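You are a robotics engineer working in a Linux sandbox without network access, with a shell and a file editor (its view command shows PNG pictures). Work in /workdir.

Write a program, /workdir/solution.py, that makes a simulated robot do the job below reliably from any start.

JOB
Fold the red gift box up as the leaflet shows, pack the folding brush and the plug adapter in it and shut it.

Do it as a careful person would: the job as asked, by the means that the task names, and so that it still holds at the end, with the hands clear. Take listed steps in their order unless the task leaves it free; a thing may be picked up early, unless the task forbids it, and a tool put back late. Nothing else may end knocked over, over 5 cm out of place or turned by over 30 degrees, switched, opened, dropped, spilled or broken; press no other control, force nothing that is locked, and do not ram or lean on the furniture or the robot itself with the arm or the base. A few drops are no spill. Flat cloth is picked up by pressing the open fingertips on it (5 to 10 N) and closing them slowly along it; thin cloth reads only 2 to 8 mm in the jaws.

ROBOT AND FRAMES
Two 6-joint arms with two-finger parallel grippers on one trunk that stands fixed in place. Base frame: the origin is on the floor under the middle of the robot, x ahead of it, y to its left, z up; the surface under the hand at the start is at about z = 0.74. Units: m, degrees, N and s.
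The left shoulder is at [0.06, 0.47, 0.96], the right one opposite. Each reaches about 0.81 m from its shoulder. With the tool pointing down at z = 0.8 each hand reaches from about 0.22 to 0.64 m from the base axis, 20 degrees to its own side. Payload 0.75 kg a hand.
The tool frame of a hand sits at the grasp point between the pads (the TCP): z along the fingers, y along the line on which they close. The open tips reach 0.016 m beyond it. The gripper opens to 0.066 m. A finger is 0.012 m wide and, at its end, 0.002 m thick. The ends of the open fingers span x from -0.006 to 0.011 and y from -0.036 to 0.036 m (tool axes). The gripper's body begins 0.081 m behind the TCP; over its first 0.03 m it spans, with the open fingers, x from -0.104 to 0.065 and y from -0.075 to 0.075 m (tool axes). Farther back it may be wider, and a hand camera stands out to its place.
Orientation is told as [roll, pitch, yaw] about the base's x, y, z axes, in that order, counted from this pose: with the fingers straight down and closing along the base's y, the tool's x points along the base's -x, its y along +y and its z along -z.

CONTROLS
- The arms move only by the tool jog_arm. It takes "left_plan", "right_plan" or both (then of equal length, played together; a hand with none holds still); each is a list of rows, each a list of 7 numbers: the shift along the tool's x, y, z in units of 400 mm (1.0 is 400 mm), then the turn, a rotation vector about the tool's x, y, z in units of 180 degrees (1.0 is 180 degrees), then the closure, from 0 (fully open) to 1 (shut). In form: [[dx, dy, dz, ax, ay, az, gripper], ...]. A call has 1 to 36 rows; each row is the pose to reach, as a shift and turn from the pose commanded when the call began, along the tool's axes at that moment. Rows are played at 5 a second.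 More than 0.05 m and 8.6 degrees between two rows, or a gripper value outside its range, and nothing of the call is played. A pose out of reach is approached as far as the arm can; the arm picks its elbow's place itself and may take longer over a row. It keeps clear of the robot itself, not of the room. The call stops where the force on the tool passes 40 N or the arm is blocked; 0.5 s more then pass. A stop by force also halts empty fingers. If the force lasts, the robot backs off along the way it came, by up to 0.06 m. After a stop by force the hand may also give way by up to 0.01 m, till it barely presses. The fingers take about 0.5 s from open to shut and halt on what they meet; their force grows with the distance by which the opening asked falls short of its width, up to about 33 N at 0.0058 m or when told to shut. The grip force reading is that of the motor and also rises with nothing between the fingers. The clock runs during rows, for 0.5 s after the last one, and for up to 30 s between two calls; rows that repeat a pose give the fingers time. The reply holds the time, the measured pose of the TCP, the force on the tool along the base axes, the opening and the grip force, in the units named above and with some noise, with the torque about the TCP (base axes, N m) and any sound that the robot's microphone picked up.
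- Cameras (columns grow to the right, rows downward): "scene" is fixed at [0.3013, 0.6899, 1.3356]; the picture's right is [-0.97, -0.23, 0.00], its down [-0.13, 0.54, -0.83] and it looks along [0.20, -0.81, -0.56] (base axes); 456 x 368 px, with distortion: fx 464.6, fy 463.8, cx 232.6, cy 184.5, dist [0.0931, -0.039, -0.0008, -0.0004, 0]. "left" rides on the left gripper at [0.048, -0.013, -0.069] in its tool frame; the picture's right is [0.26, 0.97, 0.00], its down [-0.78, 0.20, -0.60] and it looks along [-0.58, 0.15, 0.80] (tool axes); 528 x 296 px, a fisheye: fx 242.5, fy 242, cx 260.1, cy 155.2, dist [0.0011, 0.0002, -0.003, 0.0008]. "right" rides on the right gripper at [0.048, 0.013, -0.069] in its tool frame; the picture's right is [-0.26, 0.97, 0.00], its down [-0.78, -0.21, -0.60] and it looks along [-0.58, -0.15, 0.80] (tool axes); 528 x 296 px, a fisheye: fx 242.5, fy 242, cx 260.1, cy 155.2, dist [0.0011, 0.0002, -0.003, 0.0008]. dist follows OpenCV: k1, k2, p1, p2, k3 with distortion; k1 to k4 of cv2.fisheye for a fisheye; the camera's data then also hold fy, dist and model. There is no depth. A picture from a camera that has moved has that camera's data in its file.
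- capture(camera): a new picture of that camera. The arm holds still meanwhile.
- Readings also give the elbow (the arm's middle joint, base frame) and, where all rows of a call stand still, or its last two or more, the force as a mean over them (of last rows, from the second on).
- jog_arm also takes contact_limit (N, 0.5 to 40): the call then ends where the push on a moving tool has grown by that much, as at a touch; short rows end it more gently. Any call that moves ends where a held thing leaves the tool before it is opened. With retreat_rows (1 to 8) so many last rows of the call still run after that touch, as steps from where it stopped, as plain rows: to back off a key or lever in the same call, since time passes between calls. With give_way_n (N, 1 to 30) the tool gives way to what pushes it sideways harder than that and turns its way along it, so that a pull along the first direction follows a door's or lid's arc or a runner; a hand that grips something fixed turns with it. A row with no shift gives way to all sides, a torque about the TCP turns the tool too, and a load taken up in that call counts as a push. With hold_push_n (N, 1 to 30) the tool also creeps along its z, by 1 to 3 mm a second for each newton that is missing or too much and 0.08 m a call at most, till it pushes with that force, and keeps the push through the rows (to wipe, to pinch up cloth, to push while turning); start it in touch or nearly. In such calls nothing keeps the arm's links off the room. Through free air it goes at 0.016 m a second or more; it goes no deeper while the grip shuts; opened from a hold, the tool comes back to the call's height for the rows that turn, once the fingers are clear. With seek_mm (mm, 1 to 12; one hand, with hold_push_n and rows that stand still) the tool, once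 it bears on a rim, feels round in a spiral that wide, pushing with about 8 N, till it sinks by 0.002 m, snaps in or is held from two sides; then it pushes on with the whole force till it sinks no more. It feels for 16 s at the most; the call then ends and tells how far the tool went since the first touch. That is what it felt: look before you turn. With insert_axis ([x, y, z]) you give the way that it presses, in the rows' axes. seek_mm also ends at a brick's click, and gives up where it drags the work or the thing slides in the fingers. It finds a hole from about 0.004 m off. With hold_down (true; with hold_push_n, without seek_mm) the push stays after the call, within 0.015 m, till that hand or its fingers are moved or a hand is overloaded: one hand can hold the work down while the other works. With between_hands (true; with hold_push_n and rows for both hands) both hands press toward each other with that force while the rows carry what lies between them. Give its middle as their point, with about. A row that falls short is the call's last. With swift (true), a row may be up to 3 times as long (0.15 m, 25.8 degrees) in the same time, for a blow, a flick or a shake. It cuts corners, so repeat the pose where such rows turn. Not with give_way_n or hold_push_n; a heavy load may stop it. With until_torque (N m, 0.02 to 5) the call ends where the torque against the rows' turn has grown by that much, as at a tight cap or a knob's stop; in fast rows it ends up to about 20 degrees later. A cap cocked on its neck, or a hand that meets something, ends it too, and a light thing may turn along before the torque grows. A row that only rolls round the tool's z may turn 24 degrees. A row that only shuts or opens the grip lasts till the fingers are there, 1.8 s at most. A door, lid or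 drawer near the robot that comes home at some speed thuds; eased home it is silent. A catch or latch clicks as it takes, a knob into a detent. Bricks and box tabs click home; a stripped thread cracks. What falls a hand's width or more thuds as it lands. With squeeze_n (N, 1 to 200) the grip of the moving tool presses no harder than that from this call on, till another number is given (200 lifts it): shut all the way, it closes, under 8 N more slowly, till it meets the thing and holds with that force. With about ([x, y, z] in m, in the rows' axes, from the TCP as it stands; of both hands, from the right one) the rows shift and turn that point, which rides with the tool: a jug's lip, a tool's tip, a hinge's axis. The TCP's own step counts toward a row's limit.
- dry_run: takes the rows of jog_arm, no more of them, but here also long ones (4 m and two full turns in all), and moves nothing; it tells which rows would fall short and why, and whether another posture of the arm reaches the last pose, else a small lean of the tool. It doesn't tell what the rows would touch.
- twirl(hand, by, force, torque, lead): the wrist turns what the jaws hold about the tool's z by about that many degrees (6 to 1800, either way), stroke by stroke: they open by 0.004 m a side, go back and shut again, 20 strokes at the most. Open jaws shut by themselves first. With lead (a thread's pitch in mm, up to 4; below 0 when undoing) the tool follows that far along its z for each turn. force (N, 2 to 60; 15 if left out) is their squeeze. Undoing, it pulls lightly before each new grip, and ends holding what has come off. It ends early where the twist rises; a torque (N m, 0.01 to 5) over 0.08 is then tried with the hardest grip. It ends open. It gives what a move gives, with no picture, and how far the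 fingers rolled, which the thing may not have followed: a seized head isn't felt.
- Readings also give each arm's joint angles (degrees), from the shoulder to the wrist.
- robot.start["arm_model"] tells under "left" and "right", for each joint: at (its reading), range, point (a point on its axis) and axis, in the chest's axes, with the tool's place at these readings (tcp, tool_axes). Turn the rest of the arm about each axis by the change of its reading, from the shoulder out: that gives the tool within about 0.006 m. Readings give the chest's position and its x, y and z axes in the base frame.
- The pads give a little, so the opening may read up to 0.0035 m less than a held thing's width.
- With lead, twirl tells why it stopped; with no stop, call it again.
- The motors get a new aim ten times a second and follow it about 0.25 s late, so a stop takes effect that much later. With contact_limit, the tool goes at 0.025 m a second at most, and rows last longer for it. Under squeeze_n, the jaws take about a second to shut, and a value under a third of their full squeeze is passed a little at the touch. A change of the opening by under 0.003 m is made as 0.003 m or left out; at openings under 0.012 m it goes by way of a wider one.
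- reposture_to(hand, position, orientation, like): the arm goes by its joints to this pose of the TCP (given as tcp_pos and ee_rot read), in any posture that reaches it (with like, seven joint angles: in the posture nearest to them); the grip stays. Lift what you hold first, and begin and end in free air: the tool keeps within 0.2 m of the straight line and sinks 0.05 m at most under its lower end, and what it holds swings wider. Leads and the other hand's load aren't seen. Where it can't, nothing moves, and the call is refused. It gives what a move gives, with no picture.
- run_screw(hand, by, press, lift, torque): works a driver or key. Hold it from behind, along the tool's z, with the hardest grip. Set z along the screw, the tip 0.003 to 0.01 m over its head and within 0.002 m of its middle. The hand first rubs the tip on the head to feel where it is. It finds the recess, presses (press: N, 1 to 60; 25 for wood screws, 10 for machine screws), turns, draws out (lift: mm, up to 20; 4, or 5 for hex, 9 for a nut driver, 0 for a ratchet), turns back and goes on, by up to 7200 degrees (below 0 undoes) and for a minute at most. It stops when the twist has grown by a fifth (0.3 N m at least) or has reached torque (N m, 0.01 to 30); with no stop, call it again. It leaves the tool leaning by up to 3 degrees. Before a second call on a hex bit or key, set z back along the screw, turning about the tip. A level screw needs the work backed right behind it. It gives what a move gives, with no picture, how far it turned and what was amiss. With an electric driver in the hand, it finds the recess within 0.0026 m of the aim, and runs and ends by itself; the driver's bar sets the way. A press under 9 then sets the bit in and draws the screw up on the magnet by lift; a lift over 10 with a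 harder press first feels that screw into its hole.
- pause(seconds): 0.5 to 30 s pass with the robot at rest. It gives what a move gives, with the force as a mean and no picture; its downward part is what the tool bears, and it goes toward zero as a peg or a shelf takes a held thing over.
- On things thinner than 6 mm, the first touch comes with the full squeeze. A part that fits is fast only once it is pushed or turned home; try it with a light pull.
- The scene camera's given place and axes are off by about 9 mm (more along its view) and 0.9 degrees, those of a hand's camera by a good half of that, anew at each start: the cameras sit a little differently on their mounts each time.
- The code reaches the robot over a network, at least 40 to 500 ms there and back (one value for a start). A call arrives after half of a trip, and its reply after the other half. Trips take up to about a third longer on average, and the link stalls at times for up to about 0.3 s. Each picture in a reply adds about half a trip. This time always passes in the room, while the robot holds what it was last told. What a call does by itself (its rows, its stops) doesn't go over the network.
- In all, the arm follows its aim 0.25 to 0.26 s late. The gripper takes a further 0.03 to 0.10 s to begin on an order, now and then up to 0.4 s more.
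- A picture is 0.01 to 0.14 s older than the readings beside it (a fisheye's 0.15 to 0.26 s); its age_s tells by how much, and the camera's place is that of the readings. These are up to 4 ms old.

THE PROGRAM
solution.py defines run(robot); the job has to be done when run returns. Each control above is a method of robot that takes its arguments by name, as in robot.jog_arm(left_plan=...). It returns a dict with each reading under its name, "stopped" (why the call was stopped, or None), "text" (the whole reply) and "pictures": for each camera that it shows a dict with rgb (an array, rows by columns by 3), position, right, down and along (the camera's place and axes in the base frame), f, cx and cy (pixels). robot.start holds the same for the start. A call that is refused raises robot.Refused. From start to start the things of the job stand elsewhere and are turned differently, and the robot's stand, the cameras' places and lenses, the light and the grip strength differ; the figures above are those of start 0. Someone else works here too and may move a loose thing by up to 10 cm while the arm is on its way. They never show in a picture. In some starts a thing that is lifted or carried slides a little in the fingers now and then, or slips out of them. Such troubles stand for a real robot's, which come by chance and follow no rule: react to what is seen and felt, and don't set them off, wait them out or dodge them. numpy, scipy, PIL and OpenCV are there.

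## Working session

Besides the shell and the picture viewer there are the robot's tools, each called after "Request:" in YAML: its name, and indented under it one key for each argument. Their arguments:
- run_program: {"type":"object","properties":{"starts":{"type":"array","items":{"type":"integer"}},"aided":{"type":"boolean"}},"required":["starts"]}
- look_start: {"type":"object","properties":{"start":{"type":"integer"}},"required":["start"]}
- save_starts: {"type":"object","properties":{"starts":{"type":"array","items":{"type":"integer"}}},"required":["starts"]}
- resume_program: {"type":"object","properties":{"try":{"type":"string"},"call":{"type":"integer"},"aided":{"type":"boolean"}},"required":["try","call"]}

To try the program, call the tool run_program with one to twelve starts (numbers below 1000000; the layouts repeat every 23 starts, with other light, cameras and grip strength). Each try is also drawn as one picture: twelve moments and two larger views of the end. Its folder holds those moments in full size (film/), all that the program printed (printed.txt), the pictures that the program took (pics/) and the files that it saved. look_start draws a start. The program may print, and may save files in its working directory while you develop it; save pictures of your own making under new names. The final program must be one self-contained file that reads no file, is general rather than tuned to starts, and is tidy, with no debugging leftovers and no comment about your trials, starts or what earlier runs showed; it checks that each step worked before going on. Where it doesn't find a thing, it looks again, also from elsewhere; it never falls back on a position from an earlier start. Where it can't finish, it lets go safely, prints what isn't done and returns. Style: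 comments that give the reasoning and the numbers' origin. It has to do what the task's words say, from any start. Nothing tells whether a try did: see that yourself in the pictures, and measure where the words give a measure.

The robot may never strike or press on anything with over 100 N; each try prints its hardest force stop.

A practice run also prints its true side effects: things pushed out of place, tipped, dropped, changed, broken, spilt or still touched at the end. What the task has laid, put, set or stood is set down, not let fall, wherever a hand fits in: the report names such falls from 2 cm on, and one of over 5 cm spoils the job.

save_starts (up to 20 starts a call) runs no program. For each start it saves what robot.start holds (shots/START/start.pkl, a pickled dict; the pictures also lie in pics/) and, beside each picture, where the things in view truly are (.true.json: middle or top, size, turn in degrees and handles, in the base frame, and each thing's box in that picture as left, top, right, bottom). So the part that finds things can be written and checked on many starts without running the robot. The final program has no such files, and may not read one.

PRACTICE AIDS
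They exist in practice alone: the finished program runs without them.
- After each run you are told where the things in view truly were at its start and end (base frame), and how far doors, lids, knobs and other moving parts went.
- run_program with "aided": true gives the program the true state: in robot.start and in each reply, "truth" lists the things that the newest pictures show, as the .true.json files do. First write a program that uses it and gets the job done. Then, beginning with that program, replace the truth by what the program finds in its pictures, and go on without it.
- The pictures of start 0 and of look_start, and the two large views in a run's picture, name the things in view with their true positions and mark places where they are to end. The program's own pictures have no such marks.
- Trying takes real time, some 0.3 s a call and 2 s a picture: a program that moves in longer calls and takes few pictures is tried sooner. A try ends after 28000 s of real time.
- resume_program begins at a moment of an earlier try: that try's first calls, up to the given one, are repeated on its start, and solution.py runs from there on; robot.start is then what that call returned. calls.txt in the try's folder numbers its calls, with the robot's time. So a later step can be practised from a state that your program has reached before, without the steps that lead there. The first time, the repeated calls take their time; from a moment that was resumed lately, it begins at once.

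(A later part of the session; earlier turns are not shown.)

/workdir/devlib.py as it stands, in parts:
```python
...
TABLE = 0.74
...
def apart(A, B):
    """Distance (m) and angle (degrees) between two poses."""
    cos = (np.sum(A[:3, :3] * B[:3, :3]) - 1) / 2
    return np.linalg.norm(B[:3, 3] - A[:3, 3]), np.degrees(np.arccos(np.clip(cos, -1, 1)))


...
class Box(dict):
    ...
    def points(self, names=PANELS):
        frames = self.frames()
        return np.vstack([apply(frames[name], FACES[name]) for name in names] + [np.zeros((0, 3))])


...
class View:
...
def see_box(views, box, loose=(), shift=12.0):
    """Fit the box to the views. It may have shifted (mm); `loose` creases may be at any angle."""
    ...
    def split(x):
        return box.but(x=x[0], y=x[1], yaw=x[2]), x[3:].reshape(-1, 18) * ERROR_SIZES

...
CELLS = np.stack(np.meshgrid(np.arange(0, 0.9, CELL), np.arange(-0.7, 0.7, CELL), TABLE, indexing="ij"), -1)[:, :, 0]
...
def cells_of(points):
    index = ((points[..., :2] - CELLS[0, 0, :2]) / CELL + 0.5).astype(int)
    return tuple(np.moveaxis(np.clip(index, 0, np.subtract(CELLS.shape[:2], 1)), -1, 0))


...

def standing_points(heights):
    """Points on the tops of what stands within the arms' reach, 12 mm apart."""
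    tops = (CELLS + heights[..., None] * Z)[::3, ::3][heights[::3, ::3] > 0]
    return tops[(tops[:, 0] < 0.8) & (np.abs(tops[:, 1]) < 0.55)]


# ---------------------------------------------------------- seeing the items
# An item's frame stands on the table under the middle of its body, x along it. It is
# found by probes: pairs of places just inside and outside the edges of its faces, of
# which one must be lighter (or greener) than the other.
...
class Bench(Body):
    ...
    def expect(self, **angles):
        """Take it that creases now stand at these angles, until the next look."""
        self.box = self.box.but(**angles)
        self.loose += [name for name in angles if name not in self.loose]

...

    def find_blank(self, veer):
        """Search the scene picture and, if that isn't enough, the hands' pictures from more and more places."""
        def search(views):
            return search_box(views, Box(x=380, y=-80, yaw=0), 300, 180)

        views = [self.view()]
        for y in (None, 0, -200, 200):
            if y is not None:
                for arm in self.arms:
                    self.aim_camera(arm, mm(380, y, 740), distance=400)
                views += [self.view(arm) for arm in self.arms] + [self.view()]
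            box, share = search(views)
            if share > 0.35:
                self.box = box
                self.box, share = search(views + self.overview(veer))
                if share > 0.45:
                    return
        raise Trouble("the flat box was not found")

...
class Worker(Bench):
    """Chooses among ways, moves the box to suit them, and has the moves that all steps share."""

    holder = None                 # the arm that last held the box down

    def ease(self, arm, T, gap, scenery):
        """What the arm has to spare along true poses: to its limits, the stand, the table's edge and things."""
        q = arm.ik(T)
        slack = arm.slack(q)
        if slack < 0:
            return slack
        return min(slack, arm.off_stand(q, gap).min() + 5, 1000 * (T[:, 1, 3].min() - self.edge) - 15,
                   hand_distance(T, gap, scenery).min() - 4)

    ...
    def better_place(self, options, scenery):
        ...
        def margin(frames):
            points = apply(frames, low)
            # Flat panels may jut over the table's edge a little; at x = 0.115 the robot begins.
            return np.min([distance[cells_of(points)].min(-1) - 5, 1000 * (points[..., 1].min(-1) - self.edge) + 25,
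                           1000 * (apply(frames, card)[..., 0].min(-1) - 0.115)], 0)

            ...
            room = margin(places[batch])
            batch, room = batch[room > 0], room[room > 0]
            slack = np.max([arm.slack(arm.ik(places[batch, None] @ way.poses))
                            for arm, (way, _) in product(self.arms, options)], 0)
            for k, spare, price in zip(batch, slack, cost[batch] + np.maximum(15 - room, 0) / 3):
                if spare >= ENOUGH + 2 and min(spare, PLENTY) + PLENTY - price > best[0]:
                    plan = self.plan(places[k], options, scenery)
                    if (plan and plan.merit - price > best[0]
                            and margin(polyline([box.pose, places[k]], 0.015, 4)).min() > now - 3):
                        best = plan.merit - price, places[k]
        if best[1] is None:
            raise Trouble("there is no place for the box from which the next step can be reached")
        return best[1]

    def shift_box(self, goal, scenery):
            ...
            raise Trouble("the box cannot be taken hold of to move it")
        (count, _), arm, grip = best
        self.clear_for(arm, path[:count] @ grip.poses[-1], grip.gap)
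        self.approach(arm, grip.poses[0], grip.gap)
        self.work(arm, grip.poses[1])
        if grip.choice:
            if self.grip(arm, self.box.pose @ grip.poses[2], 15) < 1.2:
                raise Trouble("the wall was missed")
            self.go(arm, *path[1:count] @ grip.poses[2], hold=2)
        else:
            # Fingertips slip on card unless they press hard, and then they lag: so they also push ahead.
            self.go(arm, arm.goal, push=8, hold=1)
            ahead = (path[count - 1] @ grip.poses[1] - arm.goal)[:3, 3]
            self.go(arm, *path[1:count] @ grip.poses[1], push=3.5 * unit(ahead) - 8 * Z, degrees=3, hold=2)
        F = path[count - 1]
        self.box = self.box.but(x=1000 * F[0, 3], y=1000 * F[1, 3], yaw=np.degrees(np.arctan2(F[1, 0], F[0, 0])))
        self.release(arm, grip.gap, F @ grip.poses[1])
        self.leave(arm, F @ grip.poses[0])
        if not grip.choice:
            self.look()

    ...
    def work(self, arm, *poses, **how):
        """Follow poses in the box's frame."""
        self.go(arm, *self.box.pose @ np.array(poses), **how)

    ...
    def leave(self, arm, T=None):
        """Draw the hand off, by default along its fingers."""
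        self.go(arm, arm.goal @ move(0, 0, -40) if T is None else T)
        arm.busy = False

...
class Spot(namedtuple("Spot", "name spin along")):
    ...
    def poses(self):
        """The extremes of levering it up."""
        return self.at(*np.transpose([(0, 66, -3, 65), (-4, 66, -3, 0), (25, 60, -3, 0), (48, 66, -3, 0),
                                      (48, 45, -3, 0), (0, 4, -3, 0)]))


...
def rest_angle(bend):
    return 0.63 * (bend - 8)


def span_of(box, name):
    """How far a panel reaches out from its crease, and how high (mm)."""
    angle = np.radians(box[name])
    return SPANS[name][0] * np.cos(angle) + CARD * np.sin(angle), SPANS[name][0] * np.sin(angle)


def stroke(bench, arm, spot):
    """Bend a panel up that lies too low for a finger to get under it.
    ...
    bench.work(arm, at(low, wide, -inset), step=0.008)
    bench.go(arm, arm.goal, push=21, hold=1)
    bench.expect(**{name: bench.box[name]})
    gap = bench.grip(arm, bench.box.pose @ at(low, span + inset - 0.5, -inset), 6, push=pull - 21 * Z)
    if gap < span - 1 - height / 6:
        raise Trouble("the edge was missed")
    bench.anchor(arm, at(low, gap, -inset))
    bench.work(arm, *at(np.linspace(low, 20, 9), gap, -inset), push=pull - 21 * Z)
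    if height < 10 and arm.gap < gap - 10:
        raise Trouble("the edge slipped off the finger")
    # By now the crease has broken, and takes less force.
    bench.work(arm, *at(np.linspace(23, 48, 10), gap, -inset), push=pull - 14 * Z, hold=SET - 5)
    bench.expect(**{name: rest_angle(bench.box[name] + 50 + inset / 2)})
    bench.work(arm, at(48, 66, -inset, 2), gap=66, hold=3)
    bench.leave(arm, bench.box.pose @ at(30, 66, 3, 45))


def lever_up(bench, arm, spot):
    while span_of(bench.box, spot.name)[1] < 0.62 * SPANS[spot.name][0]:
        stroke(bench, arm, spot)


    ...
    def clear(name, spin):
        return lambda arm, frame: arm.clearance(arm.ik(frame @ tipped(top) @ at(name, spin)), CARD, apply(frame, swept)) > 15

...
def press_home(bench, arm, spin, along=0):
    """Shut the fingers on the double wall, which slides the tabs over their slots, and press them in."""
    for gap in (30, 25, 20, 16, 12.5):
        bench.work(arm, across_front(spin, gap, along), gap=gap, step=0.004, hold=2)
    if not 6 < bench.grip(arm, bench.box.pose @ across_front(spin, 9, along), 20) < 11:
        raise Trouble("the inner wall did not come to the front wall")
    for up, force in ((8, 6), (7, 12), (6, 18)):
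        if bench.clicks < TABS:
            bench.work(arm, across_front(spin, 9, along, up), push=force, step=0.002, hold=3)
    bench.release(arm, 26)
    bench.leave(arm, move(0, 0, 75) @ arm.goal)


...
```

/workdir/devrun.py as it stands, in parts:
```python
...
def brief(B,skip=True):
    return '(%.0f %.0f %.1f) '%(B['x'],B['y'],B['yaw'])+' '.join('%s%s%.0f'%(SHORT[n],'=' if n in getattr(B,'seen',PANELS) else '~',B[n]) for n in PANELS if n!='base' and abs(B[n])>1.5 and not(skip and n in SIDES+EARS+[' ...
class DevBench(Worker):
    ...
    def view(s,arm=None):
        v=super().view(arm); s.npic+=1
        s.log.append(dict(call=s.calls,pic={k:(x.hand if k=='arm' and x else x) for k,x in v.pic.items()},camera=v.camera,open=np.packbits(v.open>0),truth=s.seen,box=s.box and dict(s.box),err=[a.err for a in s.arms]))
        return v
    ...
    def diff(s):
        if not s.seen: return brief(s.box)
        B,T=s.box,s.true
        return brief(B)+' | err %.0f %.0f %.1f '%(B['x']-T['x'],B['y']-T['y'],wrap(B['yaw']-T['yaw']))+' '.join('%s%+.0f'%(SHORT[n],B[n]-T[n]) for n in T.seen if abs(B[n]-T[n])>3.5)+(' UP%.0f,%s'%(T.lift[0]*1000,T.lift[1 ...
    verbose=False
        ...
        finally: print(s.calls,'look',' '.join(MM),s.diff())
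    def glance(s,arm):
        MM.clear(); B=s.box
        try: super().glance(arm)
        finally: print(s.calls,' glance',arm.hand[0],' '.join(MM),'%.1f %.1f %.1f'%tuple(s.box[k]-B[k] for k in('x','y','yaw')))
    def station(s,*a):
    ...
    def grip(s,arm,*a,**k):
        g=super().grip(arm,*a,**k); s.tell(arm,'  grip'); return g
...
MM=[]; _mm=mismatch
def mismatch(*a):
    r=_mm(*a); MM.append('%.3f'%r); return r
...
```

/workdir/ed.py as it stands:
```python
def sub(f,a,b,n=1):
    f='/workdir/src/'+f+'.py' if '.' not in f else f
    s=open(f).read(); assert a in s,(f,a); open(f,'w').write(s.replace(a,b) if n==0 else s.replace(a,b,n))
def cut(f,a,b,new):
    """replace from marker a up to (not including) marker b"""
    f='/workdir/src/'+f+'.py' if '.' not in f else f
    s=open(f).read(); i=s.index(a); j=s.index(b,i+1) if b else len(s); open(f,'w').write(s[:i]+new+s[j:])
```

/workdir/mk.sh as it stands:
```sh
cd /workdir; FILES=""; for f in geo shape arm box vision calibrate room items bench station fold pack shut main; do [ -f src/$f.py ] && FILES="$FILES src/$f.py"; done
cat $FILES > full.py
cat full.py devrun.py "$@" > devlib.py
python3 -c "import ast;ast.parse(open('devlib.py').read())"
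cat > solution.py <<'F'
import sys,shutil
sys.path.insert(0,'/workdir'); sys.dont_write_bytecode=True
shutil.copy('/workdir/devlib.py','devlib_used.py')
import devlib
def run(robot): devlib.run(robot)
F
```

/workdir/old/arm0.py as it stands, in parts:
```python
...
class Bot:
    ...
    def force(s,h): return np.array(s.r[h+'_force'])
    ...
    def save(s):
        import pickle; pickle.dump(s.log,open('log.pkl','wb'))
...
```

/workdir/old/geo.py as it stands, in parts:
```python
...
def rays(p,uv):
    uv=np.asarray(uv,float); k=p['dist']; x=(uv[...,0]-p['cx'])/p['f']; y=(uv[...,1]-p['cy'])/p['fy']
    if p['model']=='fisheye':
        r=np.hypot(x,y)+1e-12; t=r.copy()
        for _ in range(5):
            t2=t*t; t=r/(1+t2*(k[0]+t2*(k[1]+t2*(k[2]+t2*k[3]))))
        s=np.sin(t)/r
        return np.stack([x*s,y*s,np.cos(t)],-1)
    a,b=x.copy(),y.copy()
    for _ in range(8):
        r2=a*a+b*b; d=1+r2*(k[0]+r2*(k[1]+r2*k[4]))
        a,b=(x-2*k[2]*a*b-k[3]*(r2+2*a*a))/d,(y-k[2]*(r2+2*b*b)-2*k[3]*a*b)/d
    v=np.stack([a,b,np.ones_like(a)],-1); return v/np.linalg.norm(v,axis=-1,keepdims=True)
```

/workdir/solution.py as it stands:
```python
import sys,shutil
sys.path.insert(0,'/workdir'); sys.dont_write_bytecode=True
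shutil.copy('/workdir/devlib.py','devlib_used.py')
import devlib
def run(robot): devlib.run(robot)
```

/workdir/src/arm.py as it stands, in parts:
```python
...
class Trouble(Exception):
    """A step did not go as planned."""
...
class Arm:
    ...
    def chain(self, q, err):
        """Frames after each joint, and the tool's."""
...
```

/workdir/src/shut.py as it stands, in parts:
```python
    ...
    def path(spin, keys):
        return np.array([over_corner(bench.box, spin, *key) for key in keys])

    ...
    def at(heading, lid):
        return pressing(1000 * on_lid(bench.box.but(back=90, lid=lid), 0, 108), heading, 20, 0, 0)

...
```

```bash
cd /workdir && python3 - <<'E'
from ed import *
cut('room','def standing_points',None,'''def standing_points(heights):
    """Points on the tops of what stands within the arms' reach: 12 mm apart, and all along the rims."""
    heights = cv2.dilate(heights, np.ones((5, 5)))      # blur in the pictures takes some 8 mm off the rims
    keep = heights > cv2.erode(heights, np.ones((3, 3)))
    keep[np.indices(keep.shape).sum(0) % 2 == 1] = False
    keep[::3, ::3] = True
    tops = (CELLS + heights[..., None] * Z)[keep & (heights > 0)]
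    return tops[(tops[:, 0] < 0.8) & (np.abs(tops[:, 1]) < 0.55)]
''')
sub('room','keep[np.indices(keep.shape).sum(0) % 2 == 1] = False\n    ','')
sub('fold','''    if height < 10 and arm.gap < gap - 10:
        raise Trouble("the edge slipped off the finger")
    # By now the crease has broken, and takes less force.
    bench.work(arm, *at(np.linspace(23, 48, 10), gap, -inset), push=pull - 14 * Z, hold=SET - 5)
    bench.expect(**{name: rest_angle(bench.box[name] + 50 + inset / 2)})
    bench.work(arm, at(48, 66, -inset, 2), gap=66, hold=3)
    bench.leave(arm, bench.box.pose @ at(30, 66, 3, 45))
''','''    # If the fingers have closed in, the edge has slipped off or the panel stands up already.
    top = 48 if arm.gap > gap - 12 else 20
    # By now the crease has broken, and takes less force.
    bench.work(arm, *at(np.linspace(20, top, 10), gap, -inset), push=pull - 16 * Z, hold=SET - 5)
    bench.expect(**{name: rest_angle(bench.box[name] + 50 + inset / 2)})
    bench.work(arm, at(top, 66, -inset, 2), gap=66, hold=3)
    bench.work(arm, at(10, 66, -inset, 6), at(0, 66, -inset, 70))
    bench.glance(arm, 25)
''')
sub('fold','''    while span_of(bench.box, spot.name)[1] < 0.62 * SPANS[spot.name][0]:
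        stroke(bench, arm, spot)
''','''    for _ in range(5):
        if bench.box[spot.name] > 38:
            return
        stroke(bench, arm, spot)
    raise Trouble("the panel did not come up")
''')
sub('fold','for up, force in ((8, 6), (7, 12), (6, 18)):','for up, force in ((8, 8), (7, 14), (6, 19), (5, 23)):')
cut('bench','    def glance','    def find_blank','''    def glance(self, arm, drift=12):
        """A look from just over the work, which may have drifted (mm): it takes out the arm's last errors."""
        views = [self.view(arm)]
        box = see_box(views, self.box, self.loose, drift / 4)
        if mismatch(views, box) > 0.1 or 1000 * apart(box.pose, self.box.pose)[0] > drift:
            raise Trouble("the box is not where it was")
        self.box = box

''')
sub('station','''            return np.min([distance[cells_of(points)].min(-1) - 5, 1000 * (points[..., 1].min(-1) - self.edge) + 25,
''','''            return np.min([distance[cells_of(points)].min(-1) - self.berth,
                           1000 * (points[..., 1].min(-1) - self.edge) + 25,
''')
sub('station','min() > now - 3)','min() > now - 1)')
sub('station','''    holder = None                 # the arm that last held the box down
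''','''    holder = None                 # the arm that last held the box down
    berth = 4                     # mm by which the card is to pass other things
''')
sub('station','''            self.go(arm, *path[1:count] @ grip.poses[2], hold=2)
''','''            try:
                self.go(arm, *path[1:count] @ grip.poses[2], hold=2)
            except Trouble:
                self.berth += 8   # it has run into something that the survey made too small
                raise
''')
sub('devrun.py','''    def glance(s,arm):
        MM.clear(); B=s.box
        try: super().glance(arm)
        finally: print(s.calls,' glance',arm.hand[0],' '.join(MM),'%.1f %.1f %.1f'%tuple(s.box[k]-B[k] for k in('x','y','yaw')))''','''    def glance(s,arm,*a):
        MM.clear(); B=s.box
        try: super().glance(arm,*a)
        finally: print(s.calls,' glance',arm.hand[0],' '.join(MM),'%.1f %.1f %.1f'%tuple(s.box[k]-B[k] for k in('x','y','yaw')),s.diff().split('|')[-1] if s.loose else '')''')
sub('devrun.py',"n in SIDES+EARS+['front'] and abs(B[n]-88.5)<2.6","n in SIDES+EARS+['front'] and abs(B[n]-88)<4.6")
sub('devrun.py',"abs(B['inner']-98)<3 and abs(B['rim']-81)<3","abs(B['inner']-99)<5 and abs(B['rim']-82)<5")
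sub('devrun.py',"if abs(B[n]-T[n])>3.5)","if abs(B[n]-T[n])>(3.5 if n not in ('rim','inner') else 8))")
E
cat src/pack.py src/shut.py
```

```text
# ----------------------------------------------------------------- packing

# The items lie side by side, clear of where the wings and the flap come down. The fingers
# widen upward: at the back they pass between the ears, and at the front they have to lean
# off the wall, so the adapter is set down on one edge.
SLOTS = {BRUSH.name: [move(0, 38, CARD)],
         ADAPTER.name: [move(x, -17, CARD + 2) @ turn(0, -8) for x in (-30, 30)]}
INSIDE = mm(-81, -47), mm(81, 66)


def grasp(lean, roll, spin, skew=0):
    """The hand across an item, in its frame, with the lowest fingertip corner 4 mm over the table."""
    up = 4 + 6 * np.abs(np.sin(np.radians(lean))) + 28 * np.abs(np.sin(np.radians(roll)))
    return (turn(2, skew) @ move(-5 * np.tan(np.radians(lean)), 0, up) @ turn(1, lean) @ turn(0, roll)
            @ turn(2, spin) @ DOWN @ FINGERTIP)


def grasp_table(*ranges):
    """Grasps from the most upright and square on."""
    lean, roll, spin, skew = np.array(list(product(*ranges))).T
    G = grasp(lean, roll, spin, skew)[np.argsort(np.abs(lean) + 2 * np.abs(roll) + 2 * np.abs(skew), kind="stable")]
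    return G[apply(G, np.vstack(BLOCK_POINTS))[..., 2].min(1) > 0.008]


# The first fit between the box's walls; the others reach farther and do for sliding an item nearer.
NEAT_GRASPS = grasp_table(range(-30, 31, 5), (-6, 0, 6), (0, 180), (0,))
FAR_GRASPS = grasp_table(range(-50, 51, 5), (-12, -6, 0, 6, 12), (0, 180), range(-30, 31, 10))


def down_onto(T):
    return np.stack([move(0, 0, 45) @ T, T], -3)


def reachable(arm, T, grasps, things, spare=ENOUGH):
    """Those of the grasps that the arm can make on an item at T."""
    joints = arm.ik(down_onto(T @ grasps))
    for k in np.flatnonzero(arm.slack(joints) > spare):
        if arm.clearance(joints[k], 66, things).min() > 3:
            yield grasps[k]


def surroundings(bench, item):
    others = [item_points(other, bench.items[other.name]) for other in ITEMS
              if other is not item and other.name in bench.items]
    return np.vstack([bench.standing] + others)


def near(T, distance):
    return np.linalg.norm(CELLS - T[:3, 3], axis=-1) < distance


def locate(bench, item):
    """Find an item: from close by where it last was, then all over the table. Note whether it is packed."""
    last, found, views = bench.items.get(item.name), False, []
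    if last is not None:
        for arm in sorted(bench.arms, key=lambda arm: np.linalg.norm(last[:3, 3] - arm.shoulder)):
            bench.aim_camera(arm, last[:3, 3], distance=250, slope=22)
            views.append(bench.view(arm))
            if found := bench.note_item(item, views, near(last, 0.15)):
                break
    if not (found or any(bench.note_item(item, bench.sweep(x)) for x in (580, 430, 290, 650))):
        raise Trouble(f"the {item.name} was not found")
    T = inv(bench.box.pose) @ bench.items[item.name]
    points = item_points(item, T)[:, :2]
    if np.all(np.abs(T[:2, 3]) < mm(88, 62)):
        bench.items[item.name] = move(0, 0, CARD) @ bench.items[item.name]
        if np.all((points > INSIDE[0]) & (points < INSIDE[1])):
            bench.packed[item.name] = T
            del bench.items[item.name]


def take(bench, arm, item, G):
    """Grip an item, after a last look from just above it."""
    T = bench.items[item.name]
    bench.clear_for(arm, down_onto(T @ G), 66)
    bench.reach(arm, down_onto(T @ G)[0], 66)
    arm.busy = True
    seen, score = find_item(item, [bench.view(arm)], near(T, 0.13))
    if score > 0.38:
        seen[2, 3] = T[2, 3]
        seen = min(seen, seen @ turn(2, 180), key=lambda S: apart(S, T)[1])
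        if apart(seen, T)[0] > 0.014 or apart(seen, T)[1] > 15:
            raise Trouble(f"the {item.name} is not where it was")
        T = seen
    bench.go(arm, *down_onto(T @ G), hold=1)
    if not -5 < bench.grip(arm, arm.goal, 25) - item.size[1] < 22:
        raise Trouble(f"the {item.name} was missed")
    arm.load = inv(G) @ move(0, 0, item.size[2] / 2), np.array([item.reach, item.size[1] / 2, item.size[2] / 2])
    return bench.items.pop(item.name)


def carry(bench, arm, item, G, origin, goal, move_there, gap):
    """Bring the held item to `goal` and let go; if the way fails with it still in the hand, put it back."""
    try:
        move_there()
    except Trouble:
        goal = arm.now @ inv(G)
        goal[2, 3] = TABLE
        if arm.gap > item.size[1] - 6:
            goal = origin
            bench.reach(arm, down_onto(goal @ G)[0])
            bench.go(arm, goal @ G, hold=1)
        raise
    finally:
        bench.items[item.name], arm.load = goal, None
    bench.release(arm, gap)


def fetch(bench, item):
    """Slide an item that lies too far or too awkwardly to where it can be taken neatly."""
    T = bench.items[item.name]
    things = np.vstack([surroundings(bench, item), apply(bench.box.pose, bench.box.points())])
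    distance = distance_map(things[things[:, 2] < TABLE + 0.07])

    def margin(T):
        points = item_points(item, T)
        return min(distance[cells_of(points)].min(), 1000 * (points[..., 1].min() - bench.edge) - 20)

    holds = [(arm, G) for arm in bench.arms for G in islice(reachable(arm, T, FAR_GRASPS, things, 3), 12)]
    moves = sorted(product(range(30, 200, 20), range(0, 360, 20), range(-80, 81, 20)), key=lambda m: m[0] + abs(m[2]))
    for far, heading, turned in moves:
        goal = pose(p=turn(2, heading)[:3, 0] * far / 1000) @ T @ turn(2, turned)
        if margin(goal) < 25 or not any(next(reachable(arm, goal, NEAT_GRASPS[:22], things, 14), None) is not None
                                        for arm in bench.arms):
            continue
        path = polyline([T, goal], 0.012, 4)
        if margin(path) < min(margin(T), 10) - 2:
            continue
        for arm, G in holds:
            q = arm.ik(np.array([*path, move(0, 0, 45) @ goal]) @ G)
            if arm.slack(q) > 3 and arm.clearance(q, 66, things).min() > 3:
                bench.clear_for(arm, path @ G, 66)
                take(bench, arm, item, G)
                carry(bench, arm, item, G, T, goal,
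                      lambda: bench.go(arm, *move(0, 0, 3) @ path[1:] @ G, goal @ G, hold=1), 66)
                return bench.leave(arm, down_onto(goal @ G)[0])
    raise Trouble(f"the {item.name} lies where no hand can take it")


def packing_ways(bench, item):
    """Ways to lower the item into one of its slots, with grasps that an arm can make where it lies."""
    T, gap, card, ways = bench.items[item.name], item.size[1] + 6, raised(bench.box), []
    packed = np.vstack([item_points(other, bench.packed[other.name]) for other in ITEMS
                        if other.name in bench.packed] + [card])
    for arm in bench.arms:
        offers = []
        for G in islice(reachable(arm, T, NEAT_GRASPS, surroundings(bench, item)), 14):
            def suits(by, frame, arm=arm, q=arm.ik(down_onto(T @ G))):
                return by is arm and arm.clearance(q, 66, apply(frame, card)).min() > 3

            for slot, flip in product(SLOTS[item.name], (0, 180)):
                # The way down is nearer to the box's middle than the slot is.
                poses = move(0, -200 * slot[1, 3] * np.array([1, 1, 0]), [80, 30, 0]) @ slot @ turn(2, flip) @ G
                if hand_distance(poses, gap, card).min() > 3 and hand_distance(poses, gap, packed).min() > -3:
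                    offers.append(Way((G, poses), poses, gap, suits=suits))
        ways += offers[:20]
    return ways


def pack_item(bench, names):
    item = next(item for item in ITEMS if item.name in names)
    for _ in range(3):
        locate(bench, item)
        if item.name in bench.packed:
            return
        if ways := packing_ways(bench, item):
            break
        fetch(bench, item)
    else:
        raise Trouble(f"the {item.name} could not be brought within reach")
    arm, (G, poses), _ = bench.station(ways)
    poses, origin = bench.box.pose @ poses, take(bench, arm, item, G)

    def move_there():
        bench.go(arm, move(0, 0, 20) @ arm.goal)
        bench.reach(arm, poses[0])
        if arm.gap < item.size[1] - 6:
            raise Trouble(f"the {item.name} slipped out")
        bench.go(arm, *poses[1:], hold=1)

    carry(bench, arm, item, G, origin, poses[-1] @ inv(G), move_there, item.size[1] + 6)
    bench.leave(arm, move(0, 0, 80) @ arm.goal)
    locate(bench, item)


# ---------------------------------------------------------------- shutting

def two_tips(one, other, ahead, spin):
    """The hand with its fingertips at two places, pointing as near to `ahead` as they allow."""
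    y = unit(one - other) * spin
    z = unit(ahead - y * (ahead @ y))
    return pose(np.transpose([np.cross(y, z), y, z]), (one + other) / 2) @ FINGERTIP


def steps(keys, count):
    """Rows of numbers, with `count` even steps from each to the next."""
    return np.vstack([np.linspace(a, b, count + 1)[1:] for a, b in zip(keys, keys[1:])])


def on_flap(box, x, reach, off=0):
    """A place on the flap's outer face, `reach` mm from its crease."""
    return box.point("flap", x, PANELS["flap"].distance + reach, -off)


def on_lid(box, x, reach, off=0):
    return box.point("lid", x, PANELS["lid"].distance + reach, -off)


def over_corner(box, spin, back, lid, gap=18):
    """The nearly shut fingers astride the outer corner between lid and flap."""
    slope, flap = back + lid - 90, box["flap"] + 5
    roll = np.clip(slope + flap / 2, 40, 80)
    reach = min(20 + max(0, flap - 60) / 6, gap * np.sin(np.radians(roll - slope)) / np.sin(np.radians(flap)))
    tip = on_flap(box.but(back=back, lid=lid, flap=flap), 0, reach)
    return straddle(pose(p=tip) @ turn(2, 90), roll - 90, gap, spin)


def crease_lid(bench, _):
    """Bend the lid's crease a little, so that it and not the back wall gives when the lid is shut.

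    One hand clamps the front wall. The other stands the back wall up and pushes down on the lid's end.
    """
    keys = [(bench.box["back"] - 10, 0), (65, 0), (88, 0), (89, 18), (89, 32), (78, 42), (68, 50), (45, 22)]

    def path(spin, keys):
        return np.array([over_corner(bench.box, spin, *key) for key in keys])

    # Leaning out by 42 degrees, the clamp stays clear of the flap.
    clamps = [straddle(move(0, -63, 50) @ turn(2, -90), -42, 24, spin, -12) for spin in SPINS]
    arm, spin, hold = bench.station([Way(spin, path(spin, keys), 18) for spin in SPINS],
                                    [Way(None, np.array([T @ move(0, 0, -35), T]), 26) for T in clamps])
    holder = bench.other(arm)
    bench.approach(holder, hold.poses[0], 36)
    bench.work(holder, hold.poses[1])
    if bench.grip(holder, holder.goal, 8, push=1) < 5:
        raise Trouble("the front wall was missed")
    bench.approach(arm, path(spin, keys)[0], 18)
    bench.expect(back=45, lid=17, flap=bench.box["flap"])
    for k, push in enumerate((0, 0, 1, 3, 3, 3)):
        bench.work(arm, *path(spin, steps(keys[k:k + 2], 6)), push=push, hold=SET * (k == 5))
    bench.work(arm, *path(spin, steps(keys[-2:], 8)))
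    bench.leave(arm)
    bench.park(arm)
    bench.release(holder, 44)
    bench.leave(holder)


def at_wing(box, side, back, lid, out, up=0, gap=64):
    """One fingertip on the flap's back, `up` mm off it; the other on a wing's back, `out` mm off upright."""
    box = box.but(back=back, lid=lid)
    upper, across = on_flap(box, side * 47.5, 8, up), (86 + out - 47.5) / 1000
    toward = unit((on_lid(box, 0, 88, -37.5) - upper) * (0, 1, 1))
    lower = upper + side * across * X + toward * np.sqrt((gap / 1000) ** 2 - across ** 2)
    return two_tips(upper, lower, np.array([-0.97 * side, 0.26, -0.8]), -side)


def at_back(box, up=0, gap=60):
    """One fingertip keeps the lid from rising past 62 degrees; the other backs the box against the tucking."""
    upper = on_lid(box.but(back=90, lid=62), -35, 53)
    behind = 0.068 - upper[1]
    lower = upper + (0, behind, -np.sqrt((gap / 1000) ** 2 - behind ** 2))
    ahead = 0.94 * np.cross(unit(lower - upper), X) + 0.34 * X
    return move(0, up / 2, up) @ two_tips(upper, lower, ahead, -1) @ move(0, 0, -1.5)


def at_flap(box, lid, flap, over, reach, off=0, gap=62):
    """One fingertip on the flap's back and the other `over` mm above the lid."""
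    box = box.but(back=90, lid=lid, flap=flap)
    lower, frame = on_flap(box, 20, reach, off), box.frames()["lid"]
    rise = np.clip((apply(inv(frame), lower)[2] * 1000 + over) / gap, -1, 1)
    upper = lower - gap / 1000 * (rise * frame[:3, 2] + np.sqrt(1 - rise ** 2) * frame[:3, 1])
    ahead = 0.88 * np.cross(unit(upper - lower), X) - 0.47 * X
    return move(0, 0, 2.8) @ two_tips(upper, lower, ahead, 1)


# Back wall, lid and the wings' play: the wings are pressed in before they reach the sides,
# and let go once they are between them.
WINGS_IN = [(60, 27, 22), (70, 35, 22), (70, 35, 0), (78, 45, 0), (86, 54, 0), (89, 60, 0), (90, 63, 5), (90, 63, 22)]
# Lid, flap, the upper finger's height and the lower one's place: the flap is bent well
# under, so that its edge passes behind the front wall as the lid comes down.
FLAP_IN = [(60, 45, 25, 33), (60, 70, 15, 33), (60, 95, 5, 33), (60, 112, 2, 33), (63, 112, 0, 33), (66, 110, 0, 33),
           (71, 104, 0, 28)]


def tuck_lid(bench, _):
    """Both hands bring the lid over with its wings pressed in; then one holds it and one tucks the flap."""
    box = bench.box
    keys = [(box["back"] - 10, box["lid"], 22), (box["back"], box["lid"], 22), *WINGS_IN]

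    def cup(side, keys, up=0):
        return np.array([at_wing(box, side, *key, up) for key in keys])

    tucking = [at_flap(box, *FLAP_IN[0], off=4), *(at_flap(box, *key) for key in FLAP_IN)]
    first = Way(None, np.array([*cup(1, keys), *cup(1, keys[-1:], 25), *tucking]), 64, slice(0))
    second = Way(None, np.array([*cup(-1, keys), *cup(-1, keys[-1:], 25), at_back(box, 12), at_back(box)]), 64)
    arm = bench.station([first], [second])[0]
    hands = {1: arm, -1: bench.other(arm)}
    for side, hand in hands.items():
        bench.approach(hand, cup(side, keys)[0], 64)
    bench.expect(back=90, lid=75, flap=100, **dict.fromkeys(WINGS, 90))
    for k in range(len(keys) - 1):
        bench.together([(hand, hand.ik(bench.box.pose @ cup(side, steps(keys[k:k + 2], 7))), None, 0.0)
                        for side, hand in hands.items()], hold=1)
    tucked = bench.box
    bench.box = tucked.but(lid=63, flap=box["flap"])
    try:
        bench.work(hands[-1], *cup(-1, keys[-1:], 25))
        bench.approach(hands[-1], at_back(box, 12), 60)
        bench.work(hands[-1], at_back(box), step=0.004, hold=1)
        bench.work(arm, *cup(1, keys[-1:], 25))
        bench.approach(arm, tucking[0], 62)
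    finally:
        bench.box = tucked
    for start, end in zip(FLAP_IN, FLAP_IN[1:]):
        push = 2 * bench.box.pose[:3, 1] * (end[1] > 80) - 3 * Z * (end[2] < 1)
        bench.work(arm, *(at_flap(box, *key) for key in steps([start, end], 5)), push=push, hold=1)
    bench.go(arm, move(0, 0, 30) @ arm.goal, gap=66)
    bench.leave(arm)
    bench.leave(hands[-1], bench.box.pose @ at_back(box, 40))


def press_lid(bench, _):
    """Push the lid home with shut fingertips near its front edge."""
    def at(heading, lid):
        return pressing(1000 * on_lid(bench.box.but(back=90, lid=lid), 0, 108), heading, 20, 0, 0)

    start = bench.box["lid"] - 14
    arm, heading, _ = bench.station([Way(heading, np.array([at(heading, start), at(heading, 92)]), 0)
                                     for heading in range(0, 360, 30)])
    bench.approach(arm, at(heading, start), 0)
    bench.expect(lid=90, flap=90)
    bench.work(arm, *(at(heading, lid) for lid in np.linspace(start, 91, 14)), push=3, hold=SET)
    bench.leave(arm)
```

```bash
cd /workdir && cat > exp.py <<'E'
def body(b,resumed):
    if resumed and not hasattr(b,'dil'):
        h=np.zeros(CELLS.shape[:2]); h[cells_of(b.standing)]=b.standing[:,2]-TABLE
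        b.standing=standing_points(cv2.dilate(h,np.ones((3,3)))); b.dil=1
    b.verbose=True; chain(b,resumed,9)
E
cp runs/078_start8/ck_s7_561.pkl resume.pkl; sh mk.sh exp.py
```

```text
(no output)
```

Request:
resume_program:
  try: "078_start8"
  call: 561
  aided: true

```text
start 8: the program ran to its end; ended at 1348 s after 88 calls; force stops 0; side effects: none; picture: runs/079_start8/film.png
truly, at the start (base frame, m): red gift box middle [0.355, -0.144, 0.741], turned 2.0 degrees; folding brush middle [0.575, -0.019, 0.75], turned 47.0 degrees; red gift box inside top [0.355, -0.142, 0.743], turned 2.0 degrees; plug adapter middle [0.59, -0.214, 0.751], turned -128.0 degrees; red gift box lid middle [0.348, 0.041, 0.741], turned to -0.0 degrees (shut 90.0, open 0.0); red gift box back wall middle [0.352, -0.049, 0.741], turned to -0.0 degrees (shut 90.0, open 0.0); red gift box lid flap middle [0.344, 0.126, 0.741], turned to -0.0 degrees (shut 90.0, open 0.0); red gift box right lid wing middle [0.456, 0.049, 0.741], turned to 0.0 degrees (shut 90.0, open 0.0); red gift box left lid wing middle [0.24, 0.04, 0.741], turned to 0.0 degrees (shut 90.0, open 0.0); red gift box right back ear middle [0.472, -0.047, 0.741], turned to 0.0 degrees (shut 90.0, open 0.0); red gift box left back ear middle [0.232, -0.056, 0.741], turned to 0.0 degrees (shut 90.0, open 0.0); short finger middle [0.465, 0.195, 0.76], turned -90.0 degrees; red gift box inner wall middle [0.362, -0.302, 0.741], turned to -0.0 degrees (shut 90.0, open 0.0); red gift box wall top middle [0.361, -0.271, 0.741], turned to -0.0 degrees (shut 90.0, open 0.0); red gift box front wall middle [0.359, -0.239, 0.741], turned to -0.0 degrees (shut 90.0, open 0.0); red gift box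 right side middle [0.475, -0.139, 0.741], turned to -0.0 degrees (shut 90.0, open 0.0)
truly, at the end (base frame, m): red gift box middle [0.293, -0.097, 0.742], turned -34.0 degrees; folding brush middle [0.575, -0.019, 0.75], turned 47.0 degrees; red gift box inside top [0.294, -0.095, 0.743], turned -34.0 degrees; plug adapter middle [0.59, -0.214, 0.751], turned -128.0 degrees; red gift box wall top middle [0.258, -0.149, 0.799], turned to 80.8 degrees (shut 90.0, open 0.0); red gift box inner wall middle [0.26, -0.146, 0.771], turned to 98.3 degrees (shut 90.0, open 0.0); red gift box front wall middle [0.256, -0.152, 0.77], turned to 89.6 degrees (shut 90.0, open 0.0); red gift box left side middle [0.217, -0.046, 0.77], turned to 90.0 degrees (shut 90.0, open 0.0); red gift box left lid wing middle [0.321, 0.112, 0.762], turned to 72.9 degrees (shut 90.0, open 0.0); red gift box right side middle [0.369, -0.148, 0.77], turned to 90.4 degrees (shut 90.0, open 0.0); red gift box left back ear middle [0.278, -0.008, 0.77], turned to 85.8 degrees (shut 90.0, open 0.0); red gift box right back ear middle [0.381, -0.077, 0.77], turned to 85.3 degrees (shut 90.0, open 0.0); red gift box back wall middle [0.346, -0.018, 0.742], turned to -0.0 degrees (shut 90.0, open 0.0); red gift box lid middle [0.396, 0.057, 0.742], turned to -0.0 degrees (shut 90.0, open 0.0); red gift box lid flap middle [0.444, 0.128, 0.742], turned to 0.5 degrees (shut 90.0, open 0.0); short finger middle [0.465, 0.195, 0.76], turned -90.0 degrees
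truly, parts that move: red gift box lid turns from 90 (shut) to 0 (open) degrees: -0 at the start, -4.5 to 0.3 on the way, -0 at the end; red gift box back wall turns from 90 (shut) to 0 (open) degrees: -0 at the start, -2.2 to 0.5 on the way, -0 at the end; red gift box lid flap turns from 90 (shut) to 0 (open) degrees: -0 at the start, -0 to 0.8 on the way, 0.5 at the end; red gift box right lid wing turns from 90 (shut) to 0 (open) degrees: 0 at the start, 0 to 125.8 on the way, 71.8 at the end; red gift box left lid wing turns from 90 (shut) to 0 (open) degrees: 0 at the start, 0 to 128.6 on the way, 72.9 at the end; red gift box right back ear turns from 90 (shut) to 0 (open) degrees: 0 at the start, 0 to 86.3 on the way, 85.3 at the end; red gift box left back ear turns from 90 (shut) to 0 (open) degrees: 0 at the start, 0 to 86.8 on the way, 85.8 at the end; red gift box inner wall turns from 90 (shut) to 0 (open) degrees: -0 at the start, -0 to 109.6 on the way, 98.3 at the end
```

```bash
cd /workdir && cat runs/079_start8/dev.txt | sed 's/ [RL]W[=~]7[0-9]//g' | cut -c1-170 | head -70
```

```text
== 7 raise the flap and the back wall
564  glance r 0.001 -0.0 -0.6 -0.1 
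565      r off 1,0,0 tips 82.7,-1.6,15.1 102.9,-1.7,15.2 F 0,3,2 gap 20.2 (352 -109 -9.0)
566      r off 1,-1,-1 tips 90.8,-2.8,13.9 93.0,-2.8,13.9 F 1,2,1 gap 2.2 (352 -109 -9.0)
566   grip r off 1,-1,-1 tips 90.8,-2.8,13.9 93.0,-2.8,13.9 F 1,2,1 gap 2.2 (352 -109 -9.0)
567      r off 9,-3,1 tips 91.4,-1.4,16.0 93.6,-1.4,16.0 F 9,6,-4 gap 2.2 (288 -93 -29.7)
568      r off 1,0,1 tips 73.8,-2.0,16.2 94.0,-2.2,16.2 F 1,3,-2 gap 20.2 (289 -93 -29.6)
569      r off 4,0,-0 tips 71.0,-1.2,72.6 91.4,-1.1,72.7 F 2,0,-4 gap 20.4 (294 -96 -30.5) UP29,17
569  shifted (280 -90 -30.0) | err -14 6 0.5  UP29,17
572 station L Spot(name='flap', spin=1, along=45)
575  glance l 0.007 0.0 0.0 0.0 
Starting the step over: the box is not where it was.
576      l off 0,1,-1 tips -68.1,303.0,65.7 -66.1,237.5,67.4 F -1,-0,-4 gap 65.5 (293 -97 -31.6)
583 look 0.000 0.000 (294 -97 -31.9) | err 1 -0 -0.3 
586  glance r 0.001 0.1 0.8 -0.1 
587      r off 1,1,1 tips 83.9,0.8,15.6 102.6,0.7,15.6 F 1,1,2 gap 18.7 (293 -97 -31.6)
588      r off 2,0,-1 tips 91.7,0.2,14.2 93.9,0.2,14.2 F 1,1,3 gap 2.2 (294 -97 -31.6)
588   grip r off 2,0,-1 tips 91.7,0.2,14.2 93.9,0.2,14.2 F 1,1,3 gap 2.2 (294 -97 -31.6)
589      r off 10,-0,1 tips 91.1,0.3,15.5 93.3,0.3,15.5 F 5,8,-4 gap 2.2 (289 -94 -30.7)
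590      r off 2,0,1 tips 74.4,0.6,15.7 93.8,0.8,15.7 F 2,4,-3 gap 19.4 (288 -94 -30.6)
591      r off 6,1,0 tips 72.0,1.7,73.1 91.4,2.1,73.2 F 2,1,-3 gap 19.4 (294 -97 -31.3) UP29,18
591  shifted (280 -90 -30.0) | err -14 7 1.3  UP29,18
594 station L Spot(name='flap', spin=1, along=45)
597  glance l 0.007 0.0 0.0 0.0 
Starting the step over: the box is not where it was.
598      l off 0,1,1 tips -75.6,302.3,67.2 -72.0,236.9,68.6 F -0,0,-4 gap 65.5 (292 -98 -33.2)
605 look 0.000 0.000 (292 -99 -33.5) | err 0 -1 -0.3 
608  glance r 0.001 0.3 1.3 -0.1 
609      r off 1,0,1 tips 83.2,0.2,15.5 102.3,0.1,15.5 F 0,2,2 gap 19.2 (292 -98 -33.1)
610      r off 1,0,-1 tips 91.3,0.2,14.2 93.5,0.1,14.2 F 1,1,5 gap 2.2 (292 -98 -33.1)
610   grip r off 1,0,-1 tips 91.3,0.2,14.2 93.5,0.1,14.2 F 1,1,5 gap 2.2 (292 -98 -33.1)
611      r off 10,1,1 tips 91.3,0.4,15.7 93.5,0.4,15.7 F 3,-5,1 gap 2.2 (289 -93 -31.0)
612      r off 2,2,1 tips 74.8,0.8,15.6 94.0,1.0,15.7 F 0,-3,1 gap 19.2 (289 -93 -30.8)
613      r off 6,0,1 tips 71.8,1.9,73.5 91.2,2.5,73.7 F 2,1,-4 gap 19.4 (294 -97 -32.1) UP30,18
613  shifted (280 -90 -30.0) | err -14 7 2.1  UP30,18
616 station L Spot(name='flap', spin=1, along=45)
619  glance l 0.017 0.0 0.0 0.0 
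Starting the step over: the box is not where it was.
620      l off 1,1,-0 tips -80.0,300.3,66.3 -75.2,235.0,67.8 F -1,-0,-4 gap 65.5 (293 -97 -34.1)
627 look 0.000 0.000 (293 -98 -34.4) | err 0 -0 -0.4 
630  glance r 0.000 -0.1 0.7 -0.1 
631      r off 2,0,1 tips 84.2,-0.1,16.2 102.9,-0.3,16.3 F 1,2,2 gap 18.7 (293 -98 -34.1)
632      r off 1,0,-0 tips 91.5,0.2,14.6 93.7,0.1,14.6 F 1,0,4 gap 2.2 (293 -97 -34.5)
632   grip r off 1,0,-0 tips 91.5,0.2,14.6 93.7,0.1,14.6 F 1,0,4 gap 2.2 (293 -97 -34.5)
633      r off 10,1,1 tips 91.4,-0.0,15.7 93.6,-0.0,15.7 F 3,-5,1 gap 2.2 (289 -93 -31.3)
634      r off 2,2,1 tips 74.9,0.8,15.8 94.1,1.2,15.8 F -0,-4,1 gap 19.2 (289 -92 -31.2)
635      r off 5,1,-0 tips 72.0,1.7,72.9 91.4,2.6,73.0 F 1,-1,-4 gap 19.4 (294 -96 -32.4) UP29,18
635  shifted (280 -90 -30.0) | err -14 6 2.4  UP29,18
638 station L Spot(name='flap', spin=1, along=45)
641  glance l 0.008 0.0 0.0 0.0 
Starting the step over: the box is not where it was.
642      l off 1,0,0 tips -78.9,299.3,66.8 -74.4,234.0,68.4 F -1,1,-3 gap 65.5 (293 -97 -33.8)
649 look 0.000 0.000 (293 -97 -34.2) | err 0 -1 -0.4 
Traceback (most recent call last):
  File "/workdir/devlib.py", line 2261, in run
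    try: body(b,robot.start['time_s']>0.5)
         ~~~~^^^^^^^^^^^^^^^^^^^^^^^^^^^^^
  File "/workdir/devlib.py", line 2268, in body
    b.verbose=True; chain(b,resumed,9)
                    ~~~~~^^^^^^^^^^^^^
  File "/workdir/devlib.py", line 2256, in chain
    print('==',k,what); b.persist(step,names,done); b.stage=k+1; b.mark('s%d'%(k+1))
                        ~~~~~~~~~^^^^^^^^^^^^^^^^^
  File "/workdir/devlib.py", line 1486, in persist
    raise Trouble(f"it did not work with: {', '.join(todo)}".replace("_", " "))
devlib.Trouble: it did not work with: back
```

```bash
cd /workdir && ls runs/079_start8/pics | tail -4; python3 - <<'E'
from PIL import Image
import glob
f=sorted(glob.glob('runs/079_start8/film/*'))
W=Image.new('RGB',(1280,700))
W.paste(Image.open(f[-1]),(0,0)); W.paste(Image.open(f[-3]),(640,0))
p=sorted(glob.glob('runs/079_start8/pics/*.png'))
W.paste(Image.open(p[-1]),(0,400)); W.paste(Image.open(p[-2]),(640,400))
W.save('v/a.png')
E
grep -n "STAND" src/*.py | head -3
```

```text
711_left.json
711_left.png
712_right.json
712_right.png
src/arm.py:127:        return 1000 * np.maximum(hand[..., 0] - STAND[0], hand[..., 2] - STAND[1]).min(-1)
src/shape.py:11:STAND = 0.18, 0.845               # the robot keeps its hands out of x and z both below these
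```

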